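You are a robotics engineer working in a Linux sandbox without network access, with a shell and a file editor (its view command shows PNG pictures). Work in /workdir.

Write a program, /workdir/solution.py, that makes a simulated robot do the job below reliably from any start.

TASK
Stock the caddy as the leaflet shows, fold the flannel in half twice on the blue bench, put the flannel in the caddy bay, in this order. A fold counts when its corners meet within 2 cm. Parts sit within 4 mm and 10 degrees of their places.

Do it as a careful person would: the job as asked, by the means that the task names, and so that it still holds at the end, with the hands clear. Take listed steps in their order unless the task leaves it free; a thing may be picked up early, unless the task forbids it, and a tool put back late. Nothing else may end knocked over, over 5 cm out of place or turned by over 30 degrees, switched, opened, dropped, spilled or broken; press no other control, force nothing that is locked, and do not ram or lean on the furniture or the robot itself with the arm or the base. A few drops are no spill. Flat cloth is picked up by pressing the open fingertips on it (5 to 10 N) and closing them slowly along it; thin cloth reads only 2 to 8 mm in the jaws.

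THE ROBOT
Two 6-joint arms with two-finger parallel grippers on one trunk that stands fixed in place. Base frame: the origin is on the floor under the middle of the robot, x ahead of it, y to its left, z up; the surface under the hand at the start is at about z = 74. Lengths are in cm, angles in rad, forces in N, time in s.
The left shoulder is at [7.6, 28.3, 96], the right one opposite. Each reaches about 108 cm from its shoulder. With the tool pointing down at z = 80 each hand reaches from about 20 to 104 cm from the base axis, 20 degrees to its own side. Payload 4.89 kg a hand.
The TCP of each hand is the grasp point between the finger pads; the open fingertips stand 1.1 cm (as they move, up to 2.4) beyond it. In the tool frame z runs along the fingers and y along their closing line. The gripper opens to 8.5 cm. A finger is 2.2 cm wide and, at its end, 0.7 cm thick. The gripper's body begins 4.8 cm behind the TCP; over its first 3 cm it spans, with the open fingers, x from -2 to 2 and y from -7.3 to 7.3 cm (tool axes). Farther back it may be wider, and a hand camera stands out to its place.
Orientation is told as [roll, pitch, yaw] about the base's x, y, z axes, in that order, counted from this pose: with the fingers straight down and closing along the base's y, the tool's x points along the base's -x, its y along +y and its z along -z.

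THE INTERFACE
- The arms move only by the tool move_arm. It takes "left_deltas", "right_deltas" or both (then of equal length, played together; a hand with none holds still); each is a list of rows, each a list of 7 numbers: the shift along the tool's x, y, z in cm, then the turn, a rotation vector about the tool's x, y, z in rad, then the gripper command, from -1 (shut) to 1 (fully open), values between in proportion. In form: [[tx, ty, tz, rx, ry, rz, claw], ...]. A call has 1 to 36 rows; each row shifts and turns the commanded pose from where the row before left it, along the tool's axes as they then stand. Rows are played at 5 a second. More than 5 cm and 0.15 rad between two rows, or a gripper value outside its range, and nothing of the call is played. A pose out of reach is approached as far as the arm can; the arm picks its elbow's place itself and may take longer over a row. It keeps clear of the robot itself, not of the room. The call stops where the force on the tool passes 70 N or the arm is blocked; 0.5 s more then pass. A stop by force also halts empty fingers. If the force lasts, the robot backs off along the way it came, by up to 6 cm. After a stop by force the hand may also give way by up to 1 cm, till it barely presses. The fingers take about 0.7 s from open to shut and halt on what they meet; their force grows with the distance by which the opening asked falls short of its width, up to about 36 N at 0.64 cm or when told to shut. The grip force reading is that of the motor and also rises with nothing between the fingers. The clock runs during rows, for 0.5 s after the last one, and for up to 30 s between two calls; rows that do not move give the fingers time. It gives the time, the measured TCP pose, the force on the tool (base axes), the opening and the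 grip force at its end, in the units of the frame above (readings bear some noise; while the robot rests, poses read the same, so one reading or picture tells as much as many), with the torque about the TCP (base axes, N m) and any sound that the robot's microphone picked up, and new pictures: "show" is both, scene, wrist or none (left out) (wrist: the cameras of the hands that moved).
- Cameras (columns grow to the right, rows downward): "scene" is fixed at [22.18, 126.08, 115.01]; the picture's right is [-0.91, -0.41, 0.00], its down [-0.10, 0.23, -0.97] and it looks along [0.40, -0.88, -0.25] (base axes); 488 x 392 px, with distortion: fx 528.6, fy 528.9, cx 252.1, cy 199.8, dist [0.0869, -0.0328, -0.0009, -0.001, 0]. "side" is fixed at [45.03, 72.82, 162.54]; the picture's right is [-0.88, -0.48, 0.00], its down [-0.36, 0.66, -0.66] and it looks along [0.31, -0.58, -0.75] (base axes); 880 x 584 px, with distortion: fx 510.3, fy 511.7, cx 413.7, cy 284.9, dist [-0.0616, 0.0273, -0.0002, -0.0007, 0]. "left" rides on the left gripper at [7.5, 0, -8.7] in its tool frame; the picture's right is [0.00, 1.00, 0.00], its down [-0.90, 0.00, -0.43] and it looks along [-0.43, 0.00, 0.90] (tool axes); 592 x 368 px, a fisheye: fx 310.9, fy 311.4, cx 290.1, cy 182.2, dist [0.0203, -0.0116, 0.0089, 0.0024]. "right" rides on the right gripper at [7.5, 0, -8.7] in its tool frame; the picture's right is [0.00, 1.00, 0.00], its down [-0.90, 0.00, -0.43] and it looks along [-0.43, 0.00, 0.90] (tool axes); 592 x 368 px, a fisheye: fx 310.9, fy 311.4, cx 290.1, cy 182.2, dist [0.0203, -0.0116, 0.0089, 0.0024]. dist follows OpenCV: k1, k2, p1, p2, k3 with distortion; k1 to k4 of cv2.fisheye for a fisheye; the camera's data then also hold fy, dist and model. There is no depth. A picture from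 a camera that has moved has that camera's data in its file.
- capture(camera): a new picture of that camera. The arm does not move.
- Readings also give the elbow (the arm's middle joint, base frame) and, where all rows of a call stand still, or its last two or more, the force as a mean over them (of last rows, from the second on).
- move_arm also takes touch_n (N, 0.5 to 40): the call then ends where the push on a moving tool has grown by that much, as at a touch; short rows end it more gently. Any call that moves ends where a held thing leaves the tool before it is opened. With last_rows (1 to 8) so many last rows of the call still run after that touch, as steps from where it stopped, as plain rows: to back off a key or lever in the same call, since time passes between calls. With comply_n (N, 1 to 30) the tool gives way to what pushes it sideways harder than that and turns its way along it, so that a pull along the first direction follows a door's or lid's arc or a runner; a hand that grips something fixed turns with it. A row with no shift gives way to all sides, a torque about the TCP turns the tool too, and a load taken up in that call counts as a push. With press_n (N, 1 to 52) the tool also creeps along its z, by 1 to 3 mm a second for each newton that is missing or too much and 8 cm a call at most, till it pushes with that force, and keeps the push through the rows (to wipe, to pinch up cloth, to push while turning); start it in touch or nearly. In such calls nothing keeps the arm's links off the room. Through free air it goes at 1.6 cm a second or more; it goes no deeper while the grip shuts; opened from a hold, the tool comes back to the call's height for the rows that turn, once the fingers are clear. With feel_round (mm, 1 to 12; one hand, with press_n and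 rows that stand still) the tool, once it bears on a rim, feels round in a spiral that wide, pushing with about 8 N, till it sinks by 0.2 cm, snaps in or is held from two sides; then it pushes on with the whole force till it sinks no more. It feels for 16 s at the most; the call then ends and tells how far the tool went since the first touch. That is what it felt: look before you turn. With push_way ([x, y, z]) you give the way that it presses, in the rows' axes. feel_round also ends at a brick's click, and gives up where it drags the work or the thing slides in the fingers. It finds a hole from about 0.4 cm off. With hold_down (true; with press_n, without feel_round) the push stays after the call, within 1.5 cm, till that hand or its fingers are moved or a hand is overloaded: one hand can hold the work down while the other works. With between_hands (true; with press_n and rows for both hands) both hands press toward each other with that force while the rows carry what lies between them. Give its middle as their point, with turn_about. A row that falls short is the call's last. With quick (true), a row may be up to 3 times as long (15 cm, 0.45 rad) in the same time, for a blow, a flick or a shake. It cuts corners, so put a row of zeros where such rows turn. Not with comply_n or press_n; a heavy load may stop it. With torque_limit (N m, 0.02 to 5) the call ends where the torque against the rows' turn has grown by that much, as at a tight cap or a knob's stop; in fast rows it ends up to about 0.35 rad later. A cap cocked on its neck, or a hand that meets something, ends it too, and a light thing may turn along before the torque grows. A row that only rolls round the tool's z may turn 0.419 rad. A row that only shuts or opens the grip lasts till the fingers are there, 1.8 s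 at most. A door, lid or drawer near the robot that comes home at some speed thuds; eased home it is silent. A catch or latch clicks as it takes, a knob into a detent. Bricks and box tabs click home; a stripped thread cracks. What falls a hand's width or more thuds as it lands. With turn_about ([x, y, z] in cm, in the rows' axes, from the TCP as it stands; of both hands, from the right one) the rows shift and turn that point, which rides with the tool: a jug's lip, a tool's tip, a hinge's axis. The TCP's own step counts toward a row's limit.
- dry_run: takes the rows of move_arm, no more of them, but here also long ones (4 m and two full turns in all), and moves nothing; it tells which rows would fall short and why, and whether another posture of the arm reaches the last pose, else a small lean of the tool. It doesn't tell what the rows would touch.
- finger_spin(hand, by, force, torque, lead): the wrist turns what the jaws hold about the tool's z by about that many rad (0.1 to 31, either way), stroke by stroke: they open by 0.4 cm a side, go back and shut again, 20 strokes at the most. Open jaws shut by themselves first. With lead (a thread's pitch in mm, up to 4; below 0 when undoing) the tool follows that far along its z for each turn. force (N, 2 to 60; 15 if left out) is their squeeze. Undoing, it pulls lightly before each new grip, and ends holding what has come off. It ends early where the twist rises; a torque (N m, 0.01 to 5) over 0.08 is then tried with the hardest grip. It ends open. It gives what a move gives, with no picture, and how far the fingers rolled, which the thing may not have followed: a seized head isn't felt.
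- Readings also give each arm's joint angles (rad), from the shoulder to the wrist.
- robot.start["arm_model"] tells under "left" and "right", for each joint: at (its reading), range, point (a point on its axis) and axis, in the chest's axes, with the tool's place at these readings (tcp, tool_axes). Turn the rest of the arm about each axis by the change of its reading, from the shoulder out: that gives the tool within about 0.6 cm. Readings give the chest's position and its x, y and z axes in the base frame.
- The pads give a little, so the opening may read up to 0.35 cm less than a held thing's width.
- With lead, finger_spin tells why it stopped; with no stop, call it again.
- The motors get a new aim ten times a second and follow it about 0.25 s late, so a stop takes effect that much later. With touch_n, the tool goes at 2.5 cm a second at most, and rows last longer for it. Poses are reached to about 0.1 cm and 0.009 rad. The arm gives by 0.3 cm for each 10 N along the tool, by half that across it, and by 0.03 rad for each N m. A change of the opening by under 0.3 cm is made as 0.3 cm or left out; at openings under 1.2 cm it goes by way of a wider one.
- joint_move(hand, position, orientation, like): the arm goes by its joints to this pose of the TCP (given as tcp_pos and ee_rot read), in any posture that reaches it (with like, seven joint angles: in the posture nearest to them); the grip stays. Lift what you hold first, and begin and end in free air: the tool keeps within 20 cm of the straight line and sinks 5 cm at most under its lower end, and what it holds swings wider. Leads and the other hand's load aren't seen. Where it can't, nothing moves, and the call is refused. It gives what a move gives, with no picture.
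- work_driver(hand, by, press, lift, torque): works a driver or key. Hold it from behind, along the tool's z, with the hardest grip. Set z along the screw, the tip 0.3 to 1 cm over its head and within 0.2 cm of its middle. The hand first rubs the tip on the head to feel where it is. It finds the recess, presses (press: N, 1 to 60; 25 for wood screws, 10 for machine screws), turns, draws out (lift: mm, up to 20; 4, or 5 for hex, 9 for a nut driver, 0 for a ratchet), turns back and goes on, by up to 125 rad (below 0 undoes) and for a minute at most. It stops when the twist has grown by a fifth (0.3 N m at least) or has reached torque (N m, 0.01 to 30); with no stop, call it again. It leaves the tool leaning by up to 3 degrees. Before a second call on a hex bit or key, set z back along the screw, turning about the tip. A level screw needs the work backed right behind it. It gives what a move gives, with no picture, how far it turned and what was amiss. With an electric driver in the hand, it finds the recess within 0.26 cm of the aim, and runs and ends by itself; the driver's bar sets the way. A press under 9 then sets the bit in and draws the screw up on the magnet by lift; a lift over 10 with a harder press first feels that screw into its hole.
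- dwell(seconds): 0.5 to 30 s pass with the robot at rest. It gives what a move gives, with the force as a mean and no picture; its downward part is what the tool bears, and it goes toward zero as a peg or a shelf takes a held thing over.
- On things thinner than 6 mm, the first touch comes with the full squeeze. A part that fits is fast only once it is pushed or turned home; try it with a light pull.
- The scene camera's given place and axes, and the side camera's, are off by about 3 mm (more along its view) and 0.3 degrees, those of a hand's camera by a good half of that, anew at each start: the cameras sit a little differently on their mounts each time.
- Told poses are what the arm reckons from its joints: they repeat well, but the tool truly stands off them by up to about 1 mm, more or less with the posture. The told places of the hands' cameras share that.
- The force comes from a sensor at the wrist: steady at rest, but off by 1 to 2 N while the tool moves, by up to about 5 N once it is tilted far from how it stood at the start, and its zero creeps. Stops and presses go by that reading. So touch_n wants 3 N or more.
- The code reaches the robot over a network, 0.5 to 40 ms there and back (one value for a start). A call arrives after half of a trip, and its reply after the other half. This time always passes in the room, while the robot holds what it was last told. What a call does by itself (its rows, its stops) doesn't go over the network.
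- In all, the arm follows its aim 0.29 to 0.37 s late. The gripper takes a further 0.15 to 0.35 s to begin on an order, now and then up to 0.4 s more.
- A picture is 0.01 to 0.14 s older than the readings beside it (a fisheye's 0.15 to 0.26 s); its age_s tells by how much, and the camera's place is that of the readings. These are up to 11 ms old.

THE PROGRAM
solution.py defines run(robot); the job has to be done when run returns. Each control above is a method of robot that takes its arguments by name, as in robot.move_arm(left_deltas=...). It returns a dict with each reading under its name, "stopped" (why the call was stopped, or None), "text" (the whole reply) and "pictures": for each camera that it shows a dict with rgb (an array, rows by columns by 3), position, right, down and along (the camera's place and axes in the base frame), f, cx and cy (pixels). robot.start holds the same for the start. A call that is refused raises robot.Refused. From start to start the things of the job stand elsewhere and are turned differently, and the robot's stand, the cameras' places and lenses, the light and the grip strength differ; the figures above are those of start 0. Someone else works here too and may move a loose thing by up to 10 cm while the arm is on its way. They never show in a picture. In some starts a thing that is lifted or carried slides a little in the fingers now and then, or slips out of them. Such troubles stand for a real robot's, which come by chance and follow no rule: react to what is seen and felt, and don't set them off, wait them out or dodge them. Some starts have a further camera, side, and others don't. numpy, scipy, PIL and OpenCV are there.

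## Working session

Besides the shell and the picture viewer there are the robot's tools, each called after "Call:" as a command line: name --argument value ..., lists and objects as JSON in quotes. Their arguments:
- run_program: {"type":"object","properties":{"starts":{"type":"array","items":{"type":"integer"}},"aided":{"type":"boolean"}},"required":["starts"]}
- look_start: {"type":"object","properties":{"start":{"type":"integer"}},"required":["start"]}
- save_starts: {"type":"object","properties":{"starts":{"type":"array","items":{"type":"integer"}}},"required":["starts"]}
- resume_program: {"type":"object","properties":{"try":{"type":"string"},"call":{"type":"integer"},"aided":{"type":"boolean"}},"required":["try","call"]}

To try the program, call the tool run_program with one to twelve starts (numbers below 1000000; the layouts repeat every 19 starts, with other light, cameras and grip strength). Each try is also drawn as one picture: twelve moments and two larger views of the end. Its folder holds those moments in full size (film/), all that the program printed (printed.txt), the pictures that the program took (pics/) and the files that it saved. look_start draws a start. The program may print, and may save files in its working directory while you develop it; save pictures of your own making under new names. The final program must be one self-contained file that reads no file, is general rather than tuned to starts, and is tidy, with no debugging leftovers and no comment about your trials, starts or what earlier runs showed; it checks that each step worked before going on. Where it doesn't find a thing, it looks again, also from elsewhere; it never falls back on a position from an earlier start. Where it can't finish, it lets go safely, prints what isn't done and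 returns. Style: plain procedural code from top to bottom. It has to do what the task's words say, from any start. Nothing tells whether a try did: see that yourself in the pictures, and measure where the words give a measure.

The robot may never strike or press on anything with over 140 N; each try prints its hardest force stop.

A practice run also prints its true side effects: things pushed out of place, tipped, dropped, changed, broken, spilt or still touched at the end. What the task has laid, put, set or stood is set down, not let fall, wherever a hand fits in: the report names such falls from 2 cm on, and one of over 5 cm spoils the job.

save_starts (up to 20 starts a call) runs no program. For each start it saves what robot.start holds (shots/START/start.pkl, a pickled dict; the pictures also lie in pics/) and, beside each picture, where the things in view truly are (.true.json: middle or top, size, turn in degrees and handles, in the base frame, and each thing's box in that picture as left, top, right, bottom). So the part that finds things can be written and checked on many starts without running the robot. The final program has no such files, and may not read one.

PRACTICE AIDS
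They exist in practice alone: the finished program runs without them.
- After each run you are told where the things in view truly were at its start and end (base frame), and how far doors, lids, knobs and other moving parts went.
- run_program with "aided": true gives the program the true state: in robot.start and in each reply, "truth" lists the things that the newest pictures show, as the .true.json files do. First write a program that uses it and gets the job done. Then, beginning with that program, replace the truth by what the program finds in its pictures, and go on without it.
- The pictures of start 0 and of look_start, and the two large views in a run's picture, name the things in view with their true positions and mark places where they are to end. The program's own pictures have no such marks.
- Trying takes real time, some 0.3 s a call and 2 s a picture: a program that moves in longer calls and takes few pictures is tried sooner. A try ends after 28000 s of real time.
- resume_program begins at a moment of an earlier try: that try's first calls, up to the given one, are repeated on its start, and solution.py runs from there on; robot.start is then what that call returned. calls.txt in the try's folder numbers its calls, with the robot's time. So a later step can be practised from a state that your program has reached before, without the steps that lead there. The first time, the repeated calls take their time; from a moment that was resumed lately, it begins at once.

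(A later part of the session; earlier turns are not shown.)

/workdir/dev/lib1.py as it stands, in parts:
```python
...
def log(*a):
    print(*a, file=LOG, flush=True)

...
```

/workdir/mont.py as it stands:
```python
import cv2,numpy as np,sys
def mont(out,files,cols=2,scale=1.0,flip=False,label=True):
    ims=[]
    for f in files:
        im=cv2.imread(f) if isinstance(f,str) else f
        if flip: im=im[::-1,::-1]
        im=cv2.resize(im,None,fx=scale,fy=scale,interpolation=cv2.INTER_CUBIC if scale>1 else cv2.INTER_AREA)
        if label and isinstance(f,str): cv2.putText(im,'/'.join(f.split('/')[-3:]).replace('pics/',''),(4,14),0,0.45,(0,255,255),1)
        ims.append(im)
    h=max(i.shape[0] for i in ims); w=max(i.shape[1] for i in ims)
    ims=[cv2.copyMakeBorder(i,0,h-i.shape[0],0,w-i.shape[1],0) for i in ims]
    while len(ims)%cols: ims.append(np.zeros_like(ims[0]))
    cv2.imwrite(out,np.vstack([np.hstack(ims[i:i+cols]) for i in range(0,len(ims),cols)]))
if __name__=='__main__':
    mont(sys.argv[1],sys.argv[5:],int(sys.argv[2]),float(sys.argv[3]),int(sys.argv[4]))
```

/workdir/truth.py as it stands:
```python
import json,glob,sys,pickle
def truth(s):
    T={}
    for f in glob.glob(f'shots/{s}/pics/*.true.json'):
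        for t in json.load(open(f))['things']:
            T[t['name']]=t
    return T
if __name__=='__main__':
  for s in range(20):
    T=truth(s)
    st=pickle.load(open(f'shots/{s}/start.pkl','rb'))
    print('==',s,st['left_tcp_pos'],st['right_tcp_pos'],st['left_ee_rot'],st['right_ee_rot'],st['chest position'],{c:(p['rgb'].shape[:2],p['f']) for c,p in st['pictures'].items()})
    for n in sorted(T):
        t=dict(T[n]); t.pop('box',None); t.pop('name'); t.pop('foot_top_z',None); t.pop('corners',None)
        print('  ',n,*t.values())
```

View /workdir/v/a.png

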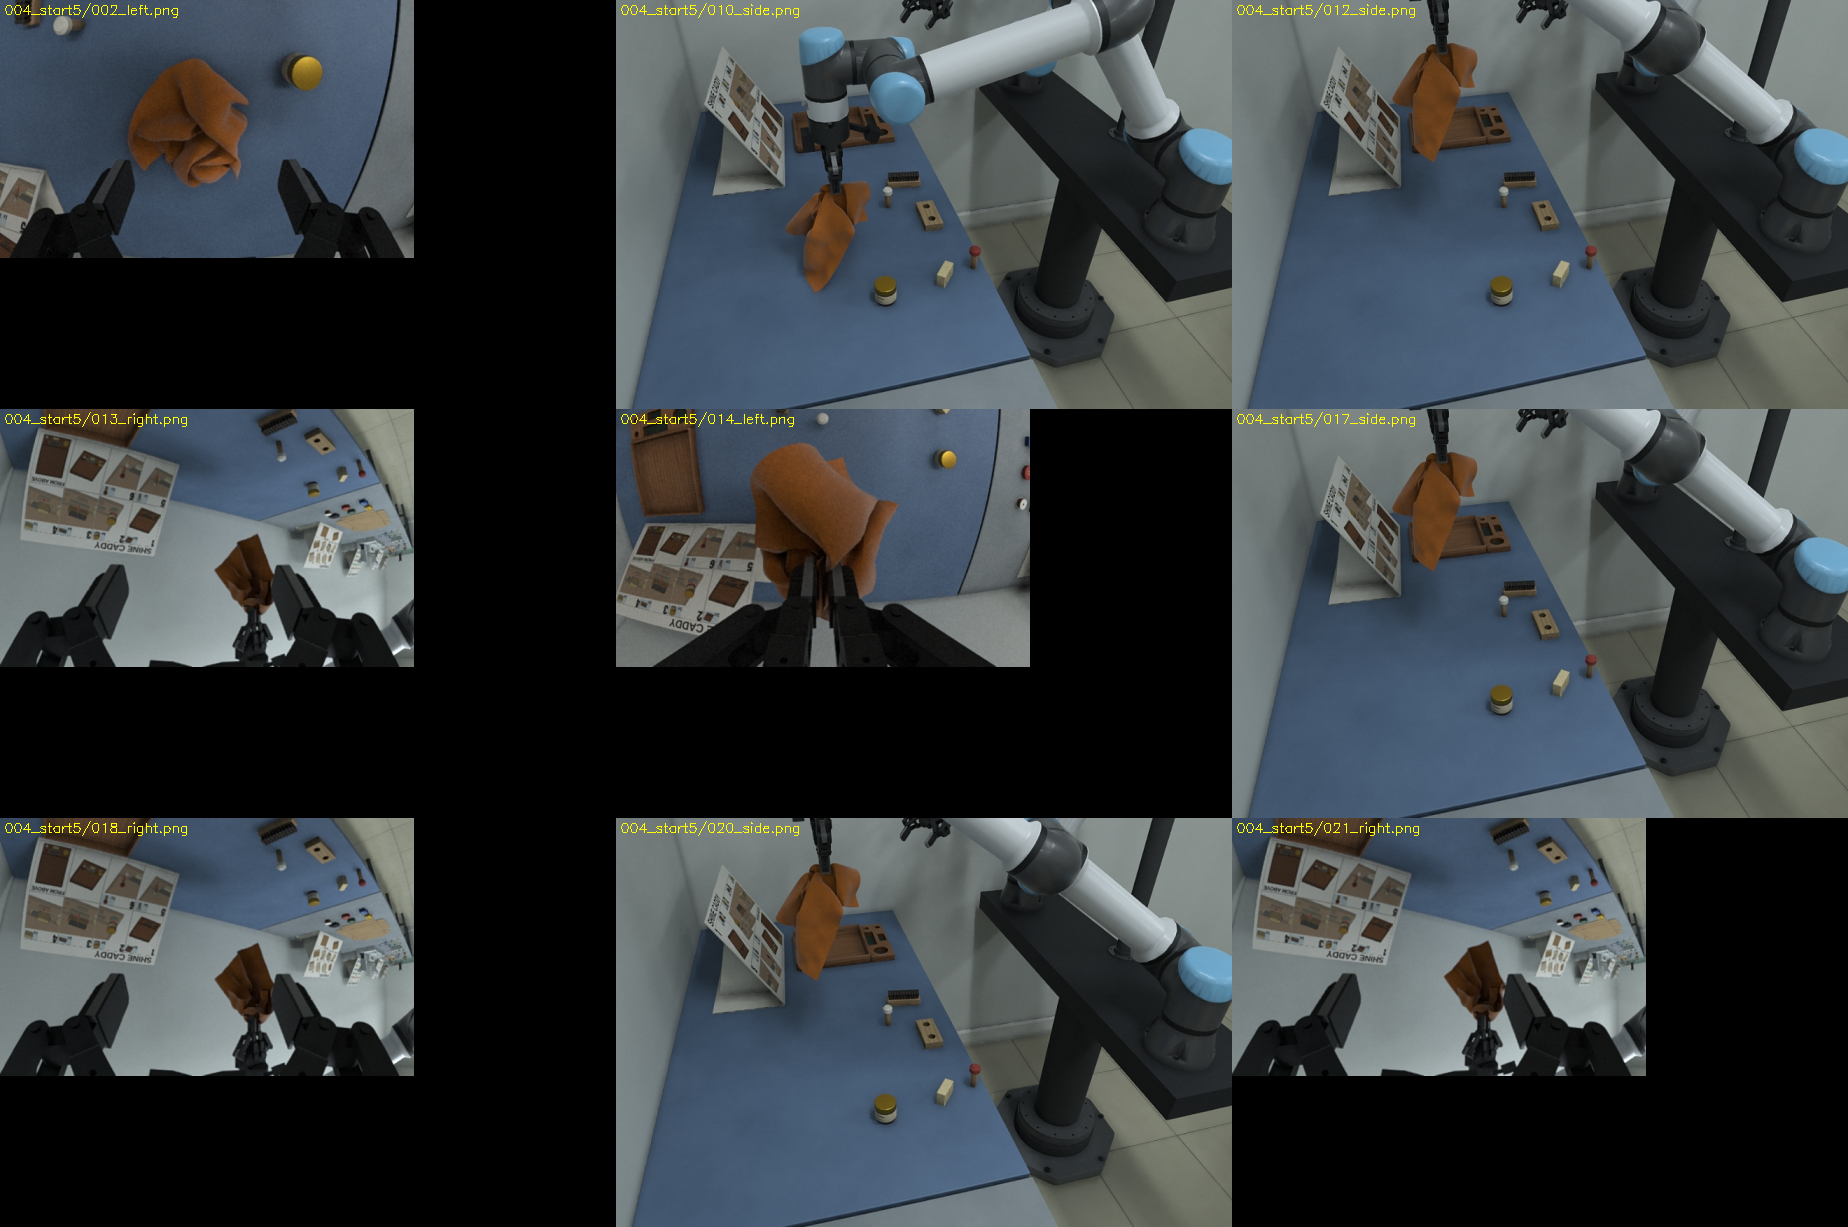

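```bash
cd /workdir; ls -l --time-style=full-iso runs/003_start*/printed.txt runs/003_start*/pics/001_left.png | awk '{print $7,$9}' | sort | head -30; cat > devcam.py <<'E'
import json,cv2,numpy as np
def load(png):
    p=json.load(open(png[:-4]+'.json'))
    p={k:(np.array(v) if isinstance(v,list) else v) for k,v in p.items()}
    p['rgb']=cv2.imread(png)[:,:,::-1].copy()
    return p
def project(pic,P):
    q=(np.asarray(P,float)-pic['position'])@np.array([pic['right'],pic['down'],pic['along']]).T
    r=np.hypot(q[...,0],q[...,1])+1e-9
    th=np.arctan2(r,q[...,2]); k=pic['dist']; t2=th*th
    d=th*(1+t2*(k[0]+t2*(k[1]+t2*(k[2]+t2*k[3]))))/r
    return np.stack([pic['cx']+pic['f']*q[...,0]*d,pic['cy']+pic['fy']*q[...,1]*d],-1)
def ortho(pic,c,half,z,res=0.02):
    xs=np.arange(c[0]+half[0],c[0]-half[0],-res); ys=np.arange(c[1]+half[1],c[1]-half[1],-res)
    X,Y=np.meshgrid(xs,ys,indexing='ij')
    uv=project(pic,np.stack([X,Y,np.full_like(X,z)],-1)).astype(np.float32)
    return cv2.remap(pic['rgb'],uv[...,0],uv[...,1],cv2.INTER_CUBIC)
E
python3 - <<'E'
import sys; sys.path.insert(0,'/workdir')
from devcam import *; from truth import truth
import glob
out=[]
for z in (76.0,76.2,76.4,76.6):
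  ims=[];
  for s in (0,3,5,9,10):
    c=truth(s)['caddy bay']['top']; c=[c[0]-3.8-11,c[1]]
    f=sorted(glob.glob(f'runs/003_start{s}/pics/*right.png'))
    ims.append([ortho(load(x),c,(6,12.5),z,0.04).astype(float) for x in f[3:6]])
  ims=np.array(ims)
  m=ims.mean(0)
  g=m.mean(-1)
  print(z,np.std(g/g.mean((1,2),keepdims=True),0)[40:230,50:-50].mean())
  out.append(np.clip(m.mean(0)*2,0,255).astype(np.uint8)[:,:,::-1])
cv2.imwrite('v/a.png',np.vstack([np.hstack(out[:2]),np.hstack(out[2:])]))
E
```

```text
00:00:00.000000000 runs/003_start0/pics/001_left.png
00:00:00.000000000 runs/003_start1/pics/001_left.png
00:00:00.000000000 runs/003_start10/pics/001_left.png
00:00:00.000000000 runs/003_start11/pics/001_left.png
00:00:00.000000000 runs/003_start2/pics/001_left.png
00:00:00.000000000 runs/003_start3/pics/001_left.png
00:00:00.000000000 runs/003_start4/pics/001_left.png
00:00:00.000000000 runs/003_start5/pics/001_left.png
00:00:00.000000000 runs/003_start6/pics/001_left.png
00:00:00.000000000 runs/003_start7/pics/001_left.png
00:00:00.000000000 runs/003_start8/pics/001_left.png
00:00:00.000000000 runs/003_start9/pics/001_left.png
12:08:34.755288418 runs/003_start11/printed.txt
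12:08:37.387288529 runs/003_start9/printed.txt
12:08:38.399288572 runs/003_start7/printed.txt
12:08:38.743288586 runs/003_start8/printed.txt
12:08:39.671288625 runs/003_start4/printed.txt
12:08:40.975288680 runs/003_start2/printed.txt
12:08:59.487289461 runs/003_start6/printed.txt
12:09:00.051289485 runs/003_start5/printed.txt
12:09:03.063289612 runs/003_start0/printed.txt
12:09:04.999289694 runs/003_start10/printed.txt
12:09:12.575290013 runs/003_start1/printed.txt
12:09:20.219290336 runs/003_start3/printed.txt
76.0 0.09822020372168508
76.2 0.09389801783850628
76.4 0.09535997568780728
76.6 0.10189353172878735
```

View /workdir/v/a.png

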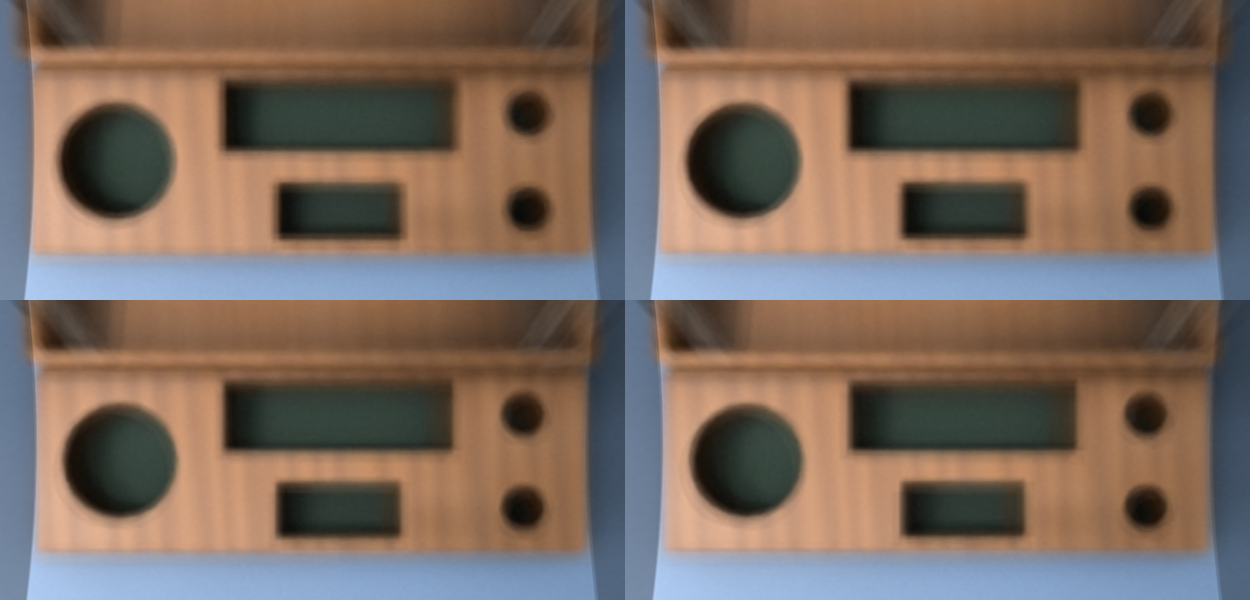

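```bash
cd /workdir
python3 - <<'E'
import sys; sys.path.insert(0,'/workdir')
from devcam import *; from truth import truth
import glob
names=['cream jar','welt brush','suede eraser','white dauber','red dauber','dauber block']
rows=[]
for n in names:
    c=[]
    for s in range(12):
        T=truth(s)
        for f in sorted(glob.glob(f'runs/003_start{s}/pics/*left.png'))[2:]:
            p=load(f); P=np.array(T[n]['centre']); uv=project(p,P); d=P-p['position']
            if 50<uv[0]<540 and 50<uv[1]<215 and np.linalg.norm(d)<32: c.append((np.hypot(d[0],d[1]),s,f,uv))
    c.sort(key=lambda t:t[0]); c=c[:1]+c[len(c)//2:][:1]+c[-4:]
    row=[]
    for _,s,f,uv in c:
        im=cv2.imread(f); r=75 if n in('welt brush','dauber block') else 48
        im=cv2.getRectSubPix(im,(2*r,2*r),tuple(map(float,uv)))[::-1,::-1]
        row.append(cv2.convertScaleAbs(cv2.resize(im,(230,230),interpolation=cv2.INTER_CUBIC),alpha=1.5))
    rows.append(np.hstack(row))
cv2.imwrite('v/a.png',np.vstack(rows))
E
```

```text
(no output)
```

View /workdir/v/a.png

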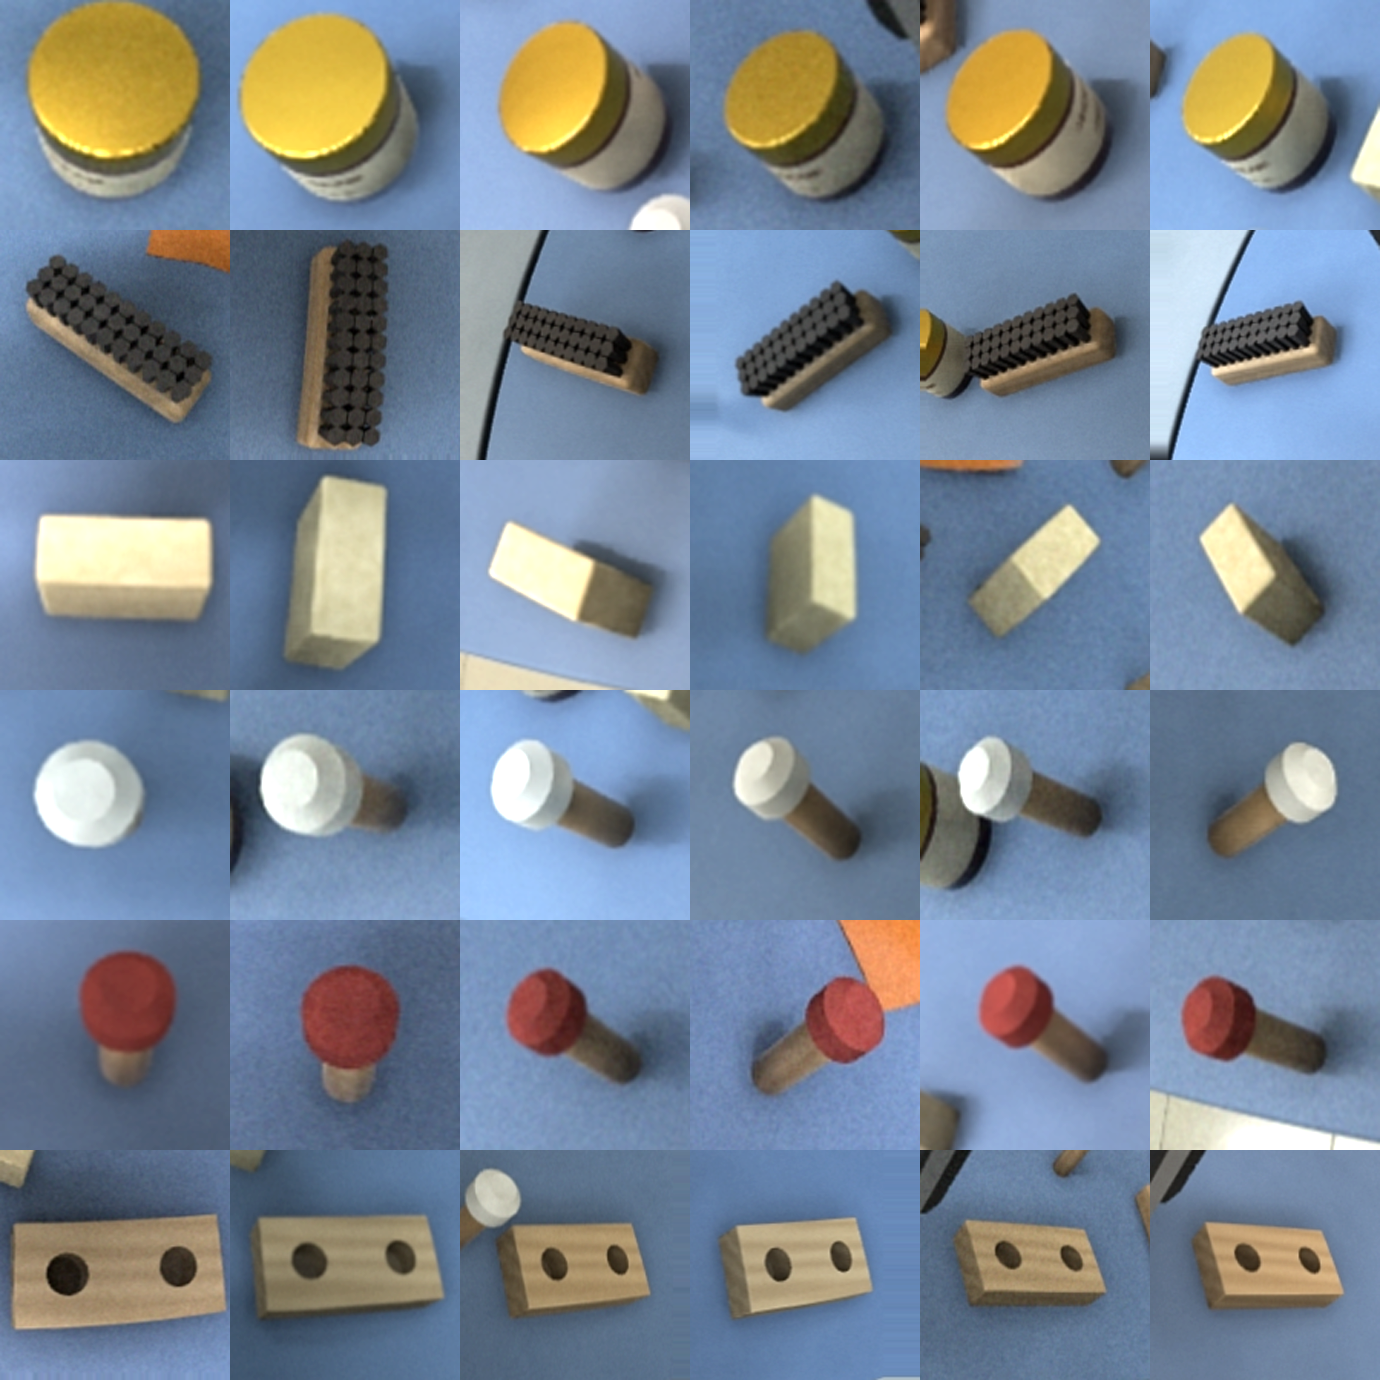

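```bash
cd /workdir; python3 - <<'E'
import sys; sys.path.insert(0,'/workdir')
from devcam import *; from truth import truth
import glob, collections
np.set_printoptions(precision=2,suppress=True)
D=collections.defaultdict(list)
for s in range(12):
    T=truth(s)
    for f in sorted(glob.glob(f'runs/003_start{s}/pics/*[tt].png'))[2:]:
        p=load(f); im=cv2.GaussianBlur(p['rgb'].astype(np.float32),(0,0),1)
        m=(im[...,2]>1.3*im[...,0])&(im[...,2]>1.1*im[...,1])&(im[...,2]>40)
        if m.mean()<0.1: continue
        b=np.median(im[m],0); D['benchraw'].append(b)
        n=im/b
        def add(k,P):
            uv=project(p,P)
            if 10<uv[0]<580 and 10<uv[1]<215 and np.linalg.norm(np.array(P)-p['position'])<55: D[k].append(n[int(uv[1]+.5),int(uv[0]+.5)])
        for nme in ['cream jar','welt brush','suede eraser','white dauber','red dauber','dauber block']:
            t=T[nme]; c=np.array(t['centre']); add(nme+' top',[c[0],c[1],t['foot_top_z'][1]])
            d=(p['position']-c)[:2]; dn=np.linalg.norm(d); d/=dn
            if dn>12 and dn/(p['position'][2]-76)>0.6:
                if 'dauber' in nme and 'block' not in nme: add('handle',[*(c[:2]+d*.75),75.5]); add(nme+' side',[*(c[:2]+d*1.2),78.9])
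                if 'jar' in nme: add('label',[*(c[:2]+d*2.1),75.7]); add('lidside',[*(c[:2]+d*2.2),78])
                if nme in('welt brush','suede eraser'):
                    a=np.radians(t['yaw']); w=np.array([-np.sin(a),np.cos(a)])
                    if abs(w@d)>0.8: add(nme+' side',[*(c[:2]+w*np.sign(w@d)*t['size'][1]/2),75])
        c=T['caddy bay']['top']; add('caddy',[c[0]-17,c[1]+3.5,76.2]); add('felt',[c[0]-13.3,c[1]-1,74.6]); add('bay',[c[0]-5,c[1],74.5])
        c=T['flannel']['centre']; add('flannel',[c[0]-2,c[1]-1,77])
        D['finger'].append(n[330,470])
for k,v in D.items():
    v=np.array(v); F=np.c_[np.log(v[:,0]/v[:,1]),np.log(v[:,2]/v[:,1]),np.log(v[:,1])]
    print(f'{k:20s}',len(v),*[np.percentile(F[:,i],[3,50,97]) for i in range(3)])
E
```

```text
benchraw             153 [-0.27 -0.21 -0.15] [0.17 0.21 0.28] [4.23 4.46 4.69]
cream jar top        41 [0.32 0.44 0.46] [-1.51 -1.35 -1.01] [-0.1   0.19  0.8 ]
suede eraser top     36 [0.27 0.28 0.3 ] [-0.52 -0.49 -0.46] [0.18 0.48 0.71]
white dauber top     53 [0.19 0.21 0.22] [-0.29 -0.28 -0.24] [0.31 0.63 0.75]
red dauber top       38 [0.78 1.   1.05] [-0.35 -0.32 -0.18] [-0.97 -0.63 -0.36]
dauber block top     70 [0.33 0.35 0.37] [-0.53 -0.5  -0.46] [-0.1   0.19  0.34]
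finger               153 [0.11 0.16 0.21] [-0.28 -0.22 -0.15] [-1.7  -1.22 -0.95]
caddy                45 [0.48 0.54 0.57] [-0.61 -0.56 -0.45] [-0.39 -0.24 -0.16]
felt                 59 [-0.12 -0.06 -0.01] [-0.42 -0.32 -0.29] [-1.68 -0.95 -0.75]
bay                  38 [0.48 0.52 0.56] [-0.58 -0.54 -0.49] [-0.47 -0.32 -0.23]
handle               41 [0.28 0.34 0.4 ] [-0.51 -0.42 -0.36] [-0.9  -0.66 -0.22]
red dauber side      16 [0.71 1.01 1.17] [-0.45 -0.34 -0.27] [-1.41 -1.   -0.61]
welt brush top       41 [0.23 0.27 0.31] [-0.33 -0.28 -0.23] [-1.17 -0.75 -0.47]
flannel              6 [0.52 0.74 0.79] [-1.19 -0.93 -0.45] [-0.92 -0.22  0.04]
label                21 [0.2  0.24 0.26] [-0.4  -0.36 -0.32] [-0.39 -0.12  0.3 ]
lidside              18 [0.27 0.35 0.46] [-1.71 -1.29 -0.93] [-0.72 -0.52  0.34]
white dauber side    18 [0.16 0.2  0.21] [-0.29 -0.27 -0.23] [-0.09  0.08  0.54]
suede eraser side    4 [0.25 0.25 0.27] [-0.46 -0.45 -0.45] [-0.52 -0.43 -0.23]
welt brush side      4 [0.33 0.35 0.39] [-0.48 -0.46 -0.43] [-0.82 -0.66 -0.26]
```

```bash
cd /workdir
mkdir -p src; cat > src/a_core.py <<'E'
"""Stock the shoe-shine caddy, spread and fold the flannel, and lay it in the caddy's bay.

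Lengths are in cm, angles in rad, all in the base frame. Everything is found with the hand cameras.
"""
import math
import time, pickle  #DEV

import cv2
import numpy as np
from scipy import ndimage
from scipy.optimize import least_squares
from scipy.spatial.transform import Rotation

BENCH_Z = 74.0
UP = np.array([0.0, 0.0, 1.0])
DOWN = np.diag([-1.0, 1.0, -1.0])
HANDS = ("left", "right")
OTHER = {"left": "right", "right": "left"}
SIDE = {"left": 1.0, "right": -1.0}
CAMERA_AT = np.array([7.5, 0.0, -8.7])
OPEN = 8.5

state = {}
np.set_printoptions(precision=2, suppress=True, linewidth=200)  #DEV
def log(*a):  #DEV
    if 'logf' in state: print(f"[{state['reply']['time']:.0f}|{state['calls']}|{time.time()-state['t0']:.0f}]", *a, file=state['logf'], flush=True)  #DEV


class Trouble(Exception):
    """A step did not work out."""


# ---------------------------------------------------------------- geometry

def unit(v):
    return np.asarray(v, float) / (np.linalg.norm(v) + 1e-12)


def heading(angle):
    return np.array([math.cos(angle), math.sin(angle)])


def bearing(v):
    return math.atan2(v[1], v[0])


def across(v):
    return np.array([-v[1], v[0]])


def wrap(angle, period=2 * math.pi):
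    return (angle + period / 2) % period - period / 2


def at_height(xy, z):
    return np.array([xy[0], xy[1], z], float)


def spin(rotvec):
    return Rotation.from_rotvec(rotvec).as_matrix()


def angle_between(a, b):
    return Rotation.from_matrix(a.T @ b).magnitude()


def tool_axes(yaw=0.0, lean=(0.0, 0.0)):
    """Fingers down, turned by yaw, then their tips swung toward `lean` by its length."""
    return spin([lean[1], -lean[0], 0.0]) @ spin(yaw * UP) @ DOWN


def yaw_and_lean(axes):
    lean = unit(axes[:2, 2]) * math.acos(np.clip(-axes[2, 2], -1, 1))
    return bearing((spin([-lean[1], lean[0], 0.0]) @ axes @ DOWN)[:, 0]), lean


def tip_length(width):
    """How far the fingertips stand beyond the TCP at this opening."""
    return math.sqrt(5.73 ** 2 - (width / 2 - 0.54) ** 2) - 3.27


def shoulder(hand):
    return np.array([6.0, 42.0 * SIDE[hand], 96.0])


def spare_reach(hand, position, axes):
    """Length left in the arm at this pose; negative where the pose cannot be taken."""
    wrist = position - 24.2 * axes[:, 2] - shoulder(hand)
    distance = np.hypot(*wrist[:2])
    if distance < 30:
        return -1.0
    plane = bearing(wrist) + SIDE[hand] * math.asin(13.4 / distance)
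    normal = at_height(across(heading(plane)), 0)
    link = np.cross(axes[:, 2], normal)
    if np.linalg.norm(link) < 0.35 or abs(wrap(yaw_and_lean(axes)[0] - plane)) > 2.8:
        return -1.0
    return 81.7 - np.linalg.norm(wrist - (wrist @ normal) * normal - 10.0 * unit(link))


def outward(hand, xy):
    return unit(np.asarray(xy)[:2] - shoulder(hand)[:2])


# ---------------------------------------------------------------- moving the arms

def note(reply):
    state["reply"] = reply
    state["calls"] += 1  #DEV
    if reply.get("truth"): state["T"].update({t["name"]: t for t in reply["truth"]})  #DEV
    for hand in HANDS:
        axes = Rotation.from_euler("xyz", reply[hand + "_ee_rot"]).as_matrix() @ DOWN
        state["pose"][hand] = (np.array(reply[hand + "_tcp_pos"], float), axes)
    return reply


def begin(robot):
    state.update(robot=robot, pose={}, mount={hand: np.zeros(6) for hand in HANDS})
    state.update(calls=-1, T={}, t0=time.time(), logf=open("log.txt", "w"), shots=0)  #DEV
    note(robot.start)
    state["asked"] = {hand: min(opening(hand), OPEN) for hand in HANDS}


def place_of(hand):
    return state["pose"][hand][0]


def axes_of(hand):
    return state["pose"][hand][1]


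def opening(hand):
    return state["reply"][hand + "_width"]


def play(tracks, **options):
    """Plays lists of (position, axes, opening), one entry a row. Tells whether nothing stopped them."""
    count = max(len(track) for track in tracks.values())
    tracks = {hand: track + track[-1:] * (count - len(track)) for hand, track in tracks.items()}
    before = dict(state["pose"])
    for first in range(0, count, 36):
        deltas = {}
        for hand, track in tracks.items():
            rows = []
            for position, axes, width in track[first:first + 36]:
                last_position, last_axes = before[hand]
                turn = Rotation.from_matrix(last_axes.T @ axes).as_rotvec()
                row = [*last_axes.T @ (position - last_position), *turn, np.clip(2 * width / OPEN - 1, -1, 1)]
                rows.append([float(value) for value in row])
                before[hand] = (position, axes)
                state["asked"][hand] = width
            deltas[hand + "_deltas"] = rows
        reply = note(state["robot"].move_arm(**deltas, show="none", **options))
        for h in tracks: log("   mv", h, place_of(h), "err", place_of(h) - before[h][0], f"{angle_between(axes_of(h), before[h][1]):.3f}", "ypl", np.r_[yaw_and_lean(axes_of(h))], "F", reply[h + "_contact_force"], "w", opening(h), reply[h + "_grip_force"], (reply["stopped"] or "")[:110], options or "", [v for k, v in reply.items() if "sound" in k or "heard" in k] or "")  #DEV
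        if reply["stopped"]:
            return False
    return True


def travel(ways, step=4.0, rest=0, **options):
    """Takes the hands together through lists of (position, axes, opening); None keeps a value."""
    now = {hand: (*state["pose"][hand], state["asked"][hand]) for hand in ways}
    tracks = {hand: [] for hand in ways}
    for index in range(max(len(way) for way in ways.values())):
        goals, count = {}, 1
        for hand, way in ways.items():
            wish = (*way[min(index, len(way) - 1)], None, None)
            goals[hand] = [old if new is None else new for old, new in zip(now[hand], wish)]
            turn = np.r_[yaw_and_lean(goals[hand][1])] - np.r_[yaw_and_lean(now[hand][1])]
            count = max(count, math.ceil(np.linalg.norm(goals[hand][0] - now[hand][0]) / step),
                        math.ceil((abs(turn[0]) + np.linalg.norm(turn[1:])) / 0.14))
        for hand in ways:
            start, end = (np.r_[(pose[0], *yaw_and_lean(pose[1]))] for pose in (now[hand], goals[hand]))
            for mix in np.linspace(start, end, count + 1)[1:]:
                tracks[hand].append((mix[:3], tool_axes(mix[3], mix[4:]), goals[hand][2]))
        now = goals
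    return play({hand: track + track[-1:] * rest for hand, track in tracks.items()}, **options)


def move(hand, position=None, axes=None, width=None, **options):
    return travel({hand: [(position, axes, width)]}, **options)


def settle(hand, position, axes):
    """Trims away what is left of the pose error."""
    for _ in range(4):
        tip_error = place_of(hand) - position + 5 * (axes_of(hand) - axes)[:, 2]
        if np.linalg.norm(tip_error) < 0.04 and angle_between(axes_of(hand), axes) < 0.006:
            break
        move(hand, position, axes, rest=1)


def route(hand, position, axes, height, width=None):
    """Way points that go up to `height`, across and down again."""
    start = place_of(hand)
    way = [(at_height(start, height),)] if start[2] < height - 0.5 else []
    way.append((at_height(position, max(height, position[2])), axes, width))
    return way + ([(position,)] if position[2] < height else [])


def park(*hands):
    ways = {hand: route(hand, np.array([48.0, 38.0 * SIDE[hand], 104.0]), tool_axes(), BENCH_Z + 14) for hand in hands
            if np.linalg.norm(place_of(hand) - [48.0, 38.0 * SIDE[hand], 104.0]) > 1}
    if ways:
        travel(ways, step=4.8)


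# ---------------------------------------------------------------- pictures

def mounted(view, mount):
    """The camera's place and axes, corrected for how it sits on the hand."""
    position, axes = view["told"]
    return {**view, "position": position + axes @ mount[:3], "axes": axes @ spin(mount[3:])}


def project(view, points):
    local = (np.asarray(points, float) - view["position"]) @ view["axes"]
    radius = np.hypot(local[..., 0], local[..., 1]) + 1e-9
    angle = np.arctan2(radius, local[..., 2])
    bent = angle * np.polyval([*view["dist"][::-1], 1.0], angle ** 2)
    return view["centre"] + view["focal"] * local[..., :2] * (bent / radius)[..., None]


def rays(view, pixels):
    flat = (np.asarray(pixels, float) - view["centre"]) / view["focal"]
    bent = np.linalg.norm(flat, axis=-1) + 1e-9
    angle = bent
    for _ in range(5):
        angle = bent / np.polyval([*view["dist"][::-1], 1.0], angle ** 2)
    local = np.concatenate([flat * (np.sin(angle) / bent)[..., None], np.cos(angle)[..., None]], -1)
    return local @ view["axes"].T


def on_level(view, pixels, z):
    ray = rays(view, pixels)
    return view["position"] + ray * ((z - view["position"][2]) / np.minimum(ray[..., 2], -1e-3))[..., None]


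def sample(image, pixels, outside=0.0):
    return ndimage.map_coordinates(np.asarray(image, np.float32), [pixels[..., 1], pixels[..., 0]], order=1, cval=outside)


def box_points(xs, ys, zs):
    return np.array([[x, y, z] for x in xs for y in ys for z in zs], float)


def hull_mask(view, clouds, margin=0):
    mask = np.zeros(view["rgb"].shape[:2], np.uint8)
    for cloud in clouds:
        cv2.fillConvexPoly(mask, cv2.convexHull(np.round(project(view, cloud)).astype(np.int32)), 1)
    return cv2.dilate(mask, disc(margin)) > 0


def disc(radius):
    return cv2.getStructuringElement(cv2.MORPH_ELLIPSE, (2 * int(radius) + 1,) * 2)


def finger_clouds(position, axes, width):
    """Convex point sets that cover the fingers and their links."""
    half, tip, clouds = width / 2, tip_length(width), []
    for side in (-1, 1):
        end = box_points((-1.1, 1.1), (side * half, side * (half + 0.75)), (tip,))
        root = box_points((-1.1, 1.1), (side * half, side * (half + 1.3)), (tip - 3.8,))
        knuckle = box_points((-1.9, 1.9), (side * (half + 0.1), side * (half + 3.3)), (tip - 3.9,))
        base = box_points((-2.0, 2.0), (side * 0.5, side * 7.0), (-4.8, -7.0))
        clouds += [np.vstack([end, root]), np.vstack([knuckle, base])]
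    return [position + cloud @ axes.T for cloud in clouds]


def make_view(picture, hand, pose, width):
    """A picture with its camera, and with its colours taken relative to the bench's blue."""
    axes = np.array([picture["right"], picture["down"], picture["along"]], float).T
    view = mounted({"rgb": np.asarray(picture["rgb"]), "told": (np.array(picture["position"], float), axes),
                    "centre": np.array([picture["cx"], picture["cy"]]), "dist": list(picture["dist"]),
                    "focal": np.array([picture["f"], picture["fy"]]), "pose": pose}, state["mount"][hand])
    colour = cv2.GaussianBlur(view["rgb"].astype(np.float32), (0, 0), 0.8) + 1
    blue = (colour[..., 2] > 1.3 * colour[..., 0]) & (colour[..., 2] > 1.1 * colour[..., 1]) & (colour[..., 2] > 40)
    if blue.mean() > 0.04 or ("blue", hand) not in state:
        state["blue", hand] = np.median(colour[blue], 0) if blue.any() else np.array([70.0, 87.0, 107.0])
    colour /= state["blue", hand]
    logs = np.log(colour)
    view.update(colour=colour, red=logs[..., 0] - logs[..., 1], blue=logs[..., 2] - logs[..., 1], light=logs[..., 1])
    view["seen"] = ~hull_mask(view, finger_clouds(*pose, width), 7)
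    view["bench"] = (np.abs(view["red"] - view["blue"]) < 0.2) & (np.abs(view["blue"]) < 0.14) & view["seen"]
    return view


def look(hand):
    reply = state["robot"].capture(camera=hand)
    picture = reply["pictures"][hand]
    state["calls"] += 1; state["shots"] += 1  #DEV
    if reply.get("truth"): state["T"].update({t["name"]: t for t in reply["truth"]})  #DEV
    pickle.dump((picture, hand, state["pose"][hand], opening(hand), state["mount"][hand], reply.get("truth")), open(f"v{state['calls']:04d}.pkl", "wb"))  #DEV
    log("   look", hand)  #DEV
    return make_view(picture, hand, state["pose"][hand], opening(hand))


def camera_pose(camera, yaw=0.0, lean=(0.0, 0.0)):
    axes = tool_axes(yaw, lean)
    return np.asarray(camera, float) - axes @ CAMERA_AT, axes


# ---------------------------------------------------------------- maps of the bench

CELL = 0.25
MAP_ORIGIN = np.array([40.0, -80.0])
MAP_XY = MAP_ORIGIN + CELL * np.stack(np.mgrid[:380, :640], -1)


def to_map(view, image, z=BENCH_Z):
    points = np.concatenate([MAP_XY, np.full(MAP_XY.shape[:2] + (1,), z)], -1)
    return sample(image, project(view, points))


def map_value(grid, xy, outside=0.0):
    return sample(grid, ((np.asarray(xy)[..., :2] - MAP_ORIGIN) / CELL)[..., ::-1], outside)


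def largest(mask):
    labels, count = ndimage.label(mask)
    return labels == 1 + np.argmax(np.bincount(labels.ravel())[1:]) if count else np.zeros_like(mask, bool)


def filled_hull(mask):
    hull = np.zeros(mask.shape, np.uint8)
    if mask.any():
        cv2.fillConvexPoly(hull, cv2.convexHull(np.argwhere(mask)[:, ::-1].astype(np.int32)), 1)
    return hull > 0


def bare_bench(views):
    """Map of where some picture shows the bare blue top."""
    bare = np.any([to_map(view, view["bench"]) > 0.5 for view in views], 0).astype(np.uint8)
    return cv2.morphologyEx(cv2.morphologyEx(bare, cv2.MORPH_CLOSE, disc(1)), cv2.MORPH_OPEN, disc(2)) > 0


def depth_inside(mask):
    return ndimage.distance_transform_edt(mask) * CELL


E
cat > src/b_caddy.py <<'E'
# ---------------------------------------------------------------- finding the caddy

# The caddy's own frame: x from the pockets toward the bay, origin in its middle.
CADDY_SIZE = np.array([30.5, 22.5])
DECK = 2.2
BAY_MIDDLE = np.array([3.8, 0.0])
POCKETS = {"jar": ((-11.4, 7.78), (4.65,)), "brush": ((-9.66, -1.1), (2.8, 9.2)), "eraser": ((-13.42, -1.1), (2.2, 5.0)),
           "white dauber": ((-13.32, -8.5), (1.75,)), "red dauber": ((-9.52, -8.5), (1.75,))}


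def from_caddy(caddy, points):
    """Base-frame places of points on the deck; caddy is (x, y, yaw, deck height)."""
    points = np.asarray(points, float)
    xy = caddy[:2] + points[..., :1] * heading(caddy[2]) + points[..., 1:2] * across(heading(caddy[2]))
    return np.concatenate([xy, np.full(xy.shape[:-1] + (1,), caddy[3])], -1)


def rim_points(names):
    """Points on the pockets' rims, with the direction from the pocket onto the deck."""
    points, normals = [], []
    for name in names:
        middle, size = POCKETS[name]
        if len(size) == 1:
            for angle in np.linspace(0, 2 * math.pi, int(12 + 8 * size[0]), endpoint=False):
                normals.append(heading(angle))
                points.append(middle + heading(angle) * size[0] / 2)
            continue
        for normal in np.array([[1, 0], [-1, 0], [0, 1], [0, -1]]):
            half = abs(across(normal) @ size) / 2 - 0.3
            for offset in np.linspace(-half, half, int(4 + 4 * half)):
                normals.append(normal)
                points.append(middle + normal * size / 2 + across(normal) * offset)
    return np.array(points), np.array(normals, float)


def rim_sightings(view, caddy, names, span):
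    """Where the picture steps from dark pocket to light deck, within `span` of each rim point."""
    points, normals = rim_points(names)
    offsets = np.arange(-span - 0.1, span + 0.11, 0.02)
    pixels = project(view, from_caddy(caddy, points[:, None] + normals[:, None] * offsets[:, None]))
    profile = sample(view["colour"][..., 0], pixels)
    slope = ndimage.gaussian_filter1d(profile, 2.5, axis=1, order=1, mode="nearest")[:, 5:-5] / 0.02
    best = slope.argmax(1)
    rows = np.arange(len(best))
    warmth = sample(view["red"] - view["blue"], pixels[rows, np.minimum(best + 17, len(offsets) - 1)])
    visible = sample(view["seen"], pixels).min(1) > 0.5
    good = visible & (slope[rows, best] > 0.8) & (best > 0) & (best < slope.shape[1] - 1) & (abs(warmth - 1.1) < 0.3)
    return points[good], normals[good], pixels[rows, best + 5][good]


def fit_caddy(views, caddy, names, calibrate=False, spans=(0.7, 0.35, 0.25)):
    """Fits the caddy to its pockets' rims, and with `calibrate` the right camera's mount and the deck height too.

    Gives the caddy, the mount and how many rim points a picture agrees on.
    """
    mount = state["mount"]["right"]

    def unpack(values):
        return (values[:4], values[4:]) if calibrate else (np.r_[values, caddy[3]], mount)

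    def misfit(values):
        pose, trial = unpack(values)
        turn = np.array([heading(pose[2]), across(heading(pose[2]))]).T
        errors = [(((on_level(mounted(view, trial), pixels, pose[3])[:, :2] - pose[:2]) @ turn - points) * normals).sum(1)
                  for view, (points, normals, pixels) in zip(views, sightings)]
        prior = np.r_[trial[:3] / 0.2, trial[3:] / 0.003, (pose[3] - BENCH_Z - DECK) / 0.1] * 0.04
        return np.concatenate(errors + [prior])

    agreeing = 0
    for span in spans:
        sightings = [rim_sightings(mounted(view, mount), caddy, names, span) for view in views]
        start = np.r_[caddy, mount] if calibrate else caddy[:3]
        fit = least_squares(misfit, start, loss="cauchy", f_scale=span / 4, x_scale="jac")
        caddy, mount = unpack(fit.x)
        agreeing = (np.abs(fit.fun[:-7]) < 0.08).sum() / len(views)
    return caddy, mount, agreeing


def spot_caddy(views):
    """Rough pose of the caddy from its outline and its pockets, or None."""
    evidence = 0
    for view in views:
        wood = (abs(view["red"] - 0.53) < 0.13) & (abs(view["blue"] + 0.55) < 0.17)
        evidence = evidence + to_map(view, (2.0 * wood - 1) * view["seen"], BENCH_Z + DECK)
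    evidence = np.pad(np.clip(evidence, -1, 1).astype(np.float32), 88)[::2, ::2]
    grid = 2 * CELL * np.stack(np.mgrid[-44:45, -44:45], -1)
    best = (0.45, None)
    for yaw in np.radians(np.arange(-180, 180, 3)):
        local = grid @ np.array([heading(yaw), across(heading(yaw))]).T
        beyond = (np.abs(local) - CADDY_SIZE / 2).max(-1)
        template = np.where(beyond < 0, 1.0, np.where(beyond < 2, -1.0, 0.0))
        for middle, size in POCKETS.values():
            gap = np.abs(local - middle)
            template[np.hypot(*gap.T).T < size[0] / 2 if len(size) == 1 else (gap < np.array(size) / 2).all(-1)] = -3.0
        score = cv2.matchTemplate(evidence, template.astype(np.float32), cv2.TM_CCORR) / np.abs(template).sum()
        if score.max() > best[0]:
            cell = np.array(np.unravel_index(score.argmax(), score.shape))
            best = (score.max(), np.r_[MAP_ORIGIN + 2 * CELL * cell, yaw, BENCH_Z + DECK])
    return best[1]


E
cat > build.py <<'E'
import sys,glob
def build(extra=None,final=False):
    t=''.join(open(f).read() for f in sorted(glob.glob('/workdir/src/*.py')))
    if extra: t+='\n\n'+open(extra).read()
    if final: t=''.join(l for l in t.splitlines(True) if '#DEV' not in l)
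    return t
if __name__=='__main__':
    a=sys.argv[1] if len(sys.argv)>1 else None
    t=build(None if a in(None,'final') else a,a=='final'); compile(t,'solution.py','exec'); open('/workdir/solution.py','w').write(t)
E
cat > off.py <<'E'
import sys,glob,json,pickle; sys.path.insert(0,'/workdir')
import build as _b
exec(compile(_b.build(),'/workdir/all.py','exec')); open('/workdir/all.py','w').write(_b.build())
from devcam import load
from truth import truth
from mont import mont
state.update(mount={h:np.zeros(6) for h in HANDS},pose={})
CAMAX=np.array([[0,1,0],[-0.9024,0,-0.4309],[-0.4309,0,0.9024]]).T
def vpng(f,width=8.5):
    p=load(f); h='left' if 'left' in f.split('/')[-1] else 'right'
    A=np.array([p['right'],p['down'],p['along']]).T@CAMAX.T
    return make_view(p,h,(p['position']-A@CAMERA_AT,A),width)
def vpkl(f):
    p,h,pose,w,m,T=pickle.load(open(f,'rb')); state['mount'][h]=m
    v=make_view(p,h,pose,w); v['hand']=h; v['T']={t['name']:t for t in T or []}; v['width']=w
    return v
def bgr(v,g=1.3): return cv2.convertScaleAbs(np.ascontiguousarray(v['rgb'][:,:,::-1]),alpha=g)
def outline(im,m,c):
    cv2.drawContours(im,cv2.findContours(m.astype(np.uint8),cv2.RETR_LIST,cv2.CHAIN_APPROX_NONE)[0],-1,c,1)
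E
cat > t1.py <<'E'
from off import *
ims=[]
for s in range(12):
    state['mount']['right']=np.zeros(6)
    T=truth(s); tc=np.array(T['caddy bay']['top'][:2])-[3.8,0]
    f=sorted(glob.glob(f'runs/003_start{s}/pics/*right.png'))
    t=time.time()
    c=spot_caddy([vpng(f[1])]); t1=time.time()-t
    V=[vpng(x) for x in f[3:7]]
    c1,m,n1=fit_caddy(V[:1],c,POCKETS)
    c2,m,n=fit_caddy(V[:3],c1,POCKETS,True)
    state['mount']['right']=m
    singles=[fit_caddy([v],c2,POCKETS) for v in V]
    print(s,c[:2]-tc,round(c[2],2),'|',c1[:2]-tc,n1,'| cal',c2[:2]-tc,f'{c2[2]:.3f} {c2[3]:.2f}',m*[1,1,1,57,57,57],int(n),*[(x[0][:2]-c2[:2]) for x in singles],f'{t1:.1f} {time.time()-t:.1f}')
    if s in(1,8):
        for v in V[:2]:
            im=bgr(v); outline(im,v['seen'],(0,255,0))
            for p in rim_sightings(mounted(v,m),c2,POCKETS,.25)[2]: im[int(p[1]+.5),int(p[0]+.5)]=(0,255,255)
            ims.append(im)
mont('v/a.png',ims,2,1.2)
E
python3 t1.py
```

```text
0 [0.1 0.2] 0.0 | [0.24 0.1 ] 180.0 | cal [0.09 0.13] 0.005 76.47 [-0.2  -0.03 -0.15  0.15  0.5  -0.02] 164 [-0.   -0.01] [ 0.03 -0.06] [-0.    0.02] [-0.11  0.33] 0.3 0.6
1 [0.1 0.2] 0.0 | [ 0.   -0.03] 179.0 | cal [-0.15 -0.06] -0.000 76.21 [-0.08  0.02 -0.14  0.43  0.19  0.06] 168 [-0.    0.01] [ 0.02 -0.05] [-0.    0.01] [-0.12  0.14] 0.3 0.6
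2 [ 0.1 -0.3] 0.0 | [-0.03 -0.06] 122.0 | cal [ 0.06 -0.04] -0.002 76.18 [-0.09  0.11  0.39  0.09  0.47  0.02] 172 [ 0. -0.] [ 0.01 -0.03] [-0.01  0.02] [-0.17  0.16] 0.3 0.6
3 [0.1 0.2] 0.0 | [ 0.17 -0.06] 180.0 | cal [0.12 0.05] 0.000 76.30 [-0.02  0.02 -0.2   0.11  0.32  0.02] 163 [-0. -0.] [ 0.04 -0.07] [0.   0.01] [-0.1   0.18] 0.3 0.6
4 [ 0.1 -0.3] 0.0 | [ 0.01 -0.14] 178.0 | cal [ 0.05 -0.08] -0.000 76.23 [-0.02  0.1   0.18  0.16  0.22  0.03] 148 [-0.    0.02] [ 0.02 -0.05] [-0.   -0.01] [-0.05  0.02] 0.3 0.5
5 [-0.4 -0.3] 0.0 | [-0.4  -0.25] 154.0 | cal [-0.16  0.05] 0.001 76.20 [0.1  0.25 0.31 0.07 0.33 0.02] 159 [0. 0.] [ 0.04 -0.07] [-0.    0.01] [-0.05  0.13] 0.3 0.6
6 [-0.4 -0.3] 0.0 | [-0.36 -0.14] 179.0 | cal [-0.21 -0.11] 0.001 76.46 [-0.02  0.18 -0.07 -0.05  0.1  -0.01] 139 [-0.01  0.03] [ 0.04 -0.05] [ 0.01 -0.04] [0.07 0.1 ] 0.3 0.6
7 [0.1 0.2] 0.0 | [-0.21  0.02] 188.0 | cal [-0.13 -0.01] 0.003 76.12 [-0.41  0.1   0.12  0.11  0.84  0.  ] 158 [ 0.   -0.01] [ 0.02 -0.04] [-0.    0.02] [-0.08  0.33] 0.3 0.6
8 [ 0.1 -0.3] 0.0 | [ 0.03 -0.33] 101.0 | cal [ 0.01 -0.17] -0.001 76.59 [ 0.1   0.21  0.09  0.39 -0.24  0.06] 153 [-0.    0.02] [ 0.04 -0.07] [-0.01  0.  ] [-0.09 -0.02] 0.3 0.6
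9 [0.1 0.2] 0.0 | [-0.03  0.1 ] 191.0 | cal [-0.07  0.04] -0.001 76.36 [-0.15  0.13 -0.15  0.36  0.24  0.05] 163 [-0.  0.] [ 0.04 -0.07] [-0.    0.01] [-0.04  0.17] 0.3 0.6
10 [ 0.1 -0.3] 0.0 | [-0.16 -0.13] 157.0 | cal [-0.11  0.05] 0.003 76.45 [-0.12  0.23 -0.01  0.34  0.66  0.01] 172 [-0.   -0.01] [ 0.01 -0.02] [-0.    0.02] [-0.2   0.22] 0.3 0.6
11 [-0.4 -0.3] 0.0 | [-0.27 -0.13] 178.0 | cal [-0.13  0.03] -0.001 76.39 [ 0.03  0.19 -0.02  0.03  0.28  0.05] 155 [-0.  0.] [ 0.04 -0.07] [-0.    0.01] [-0.05  0.06] 0.3 0.6
```

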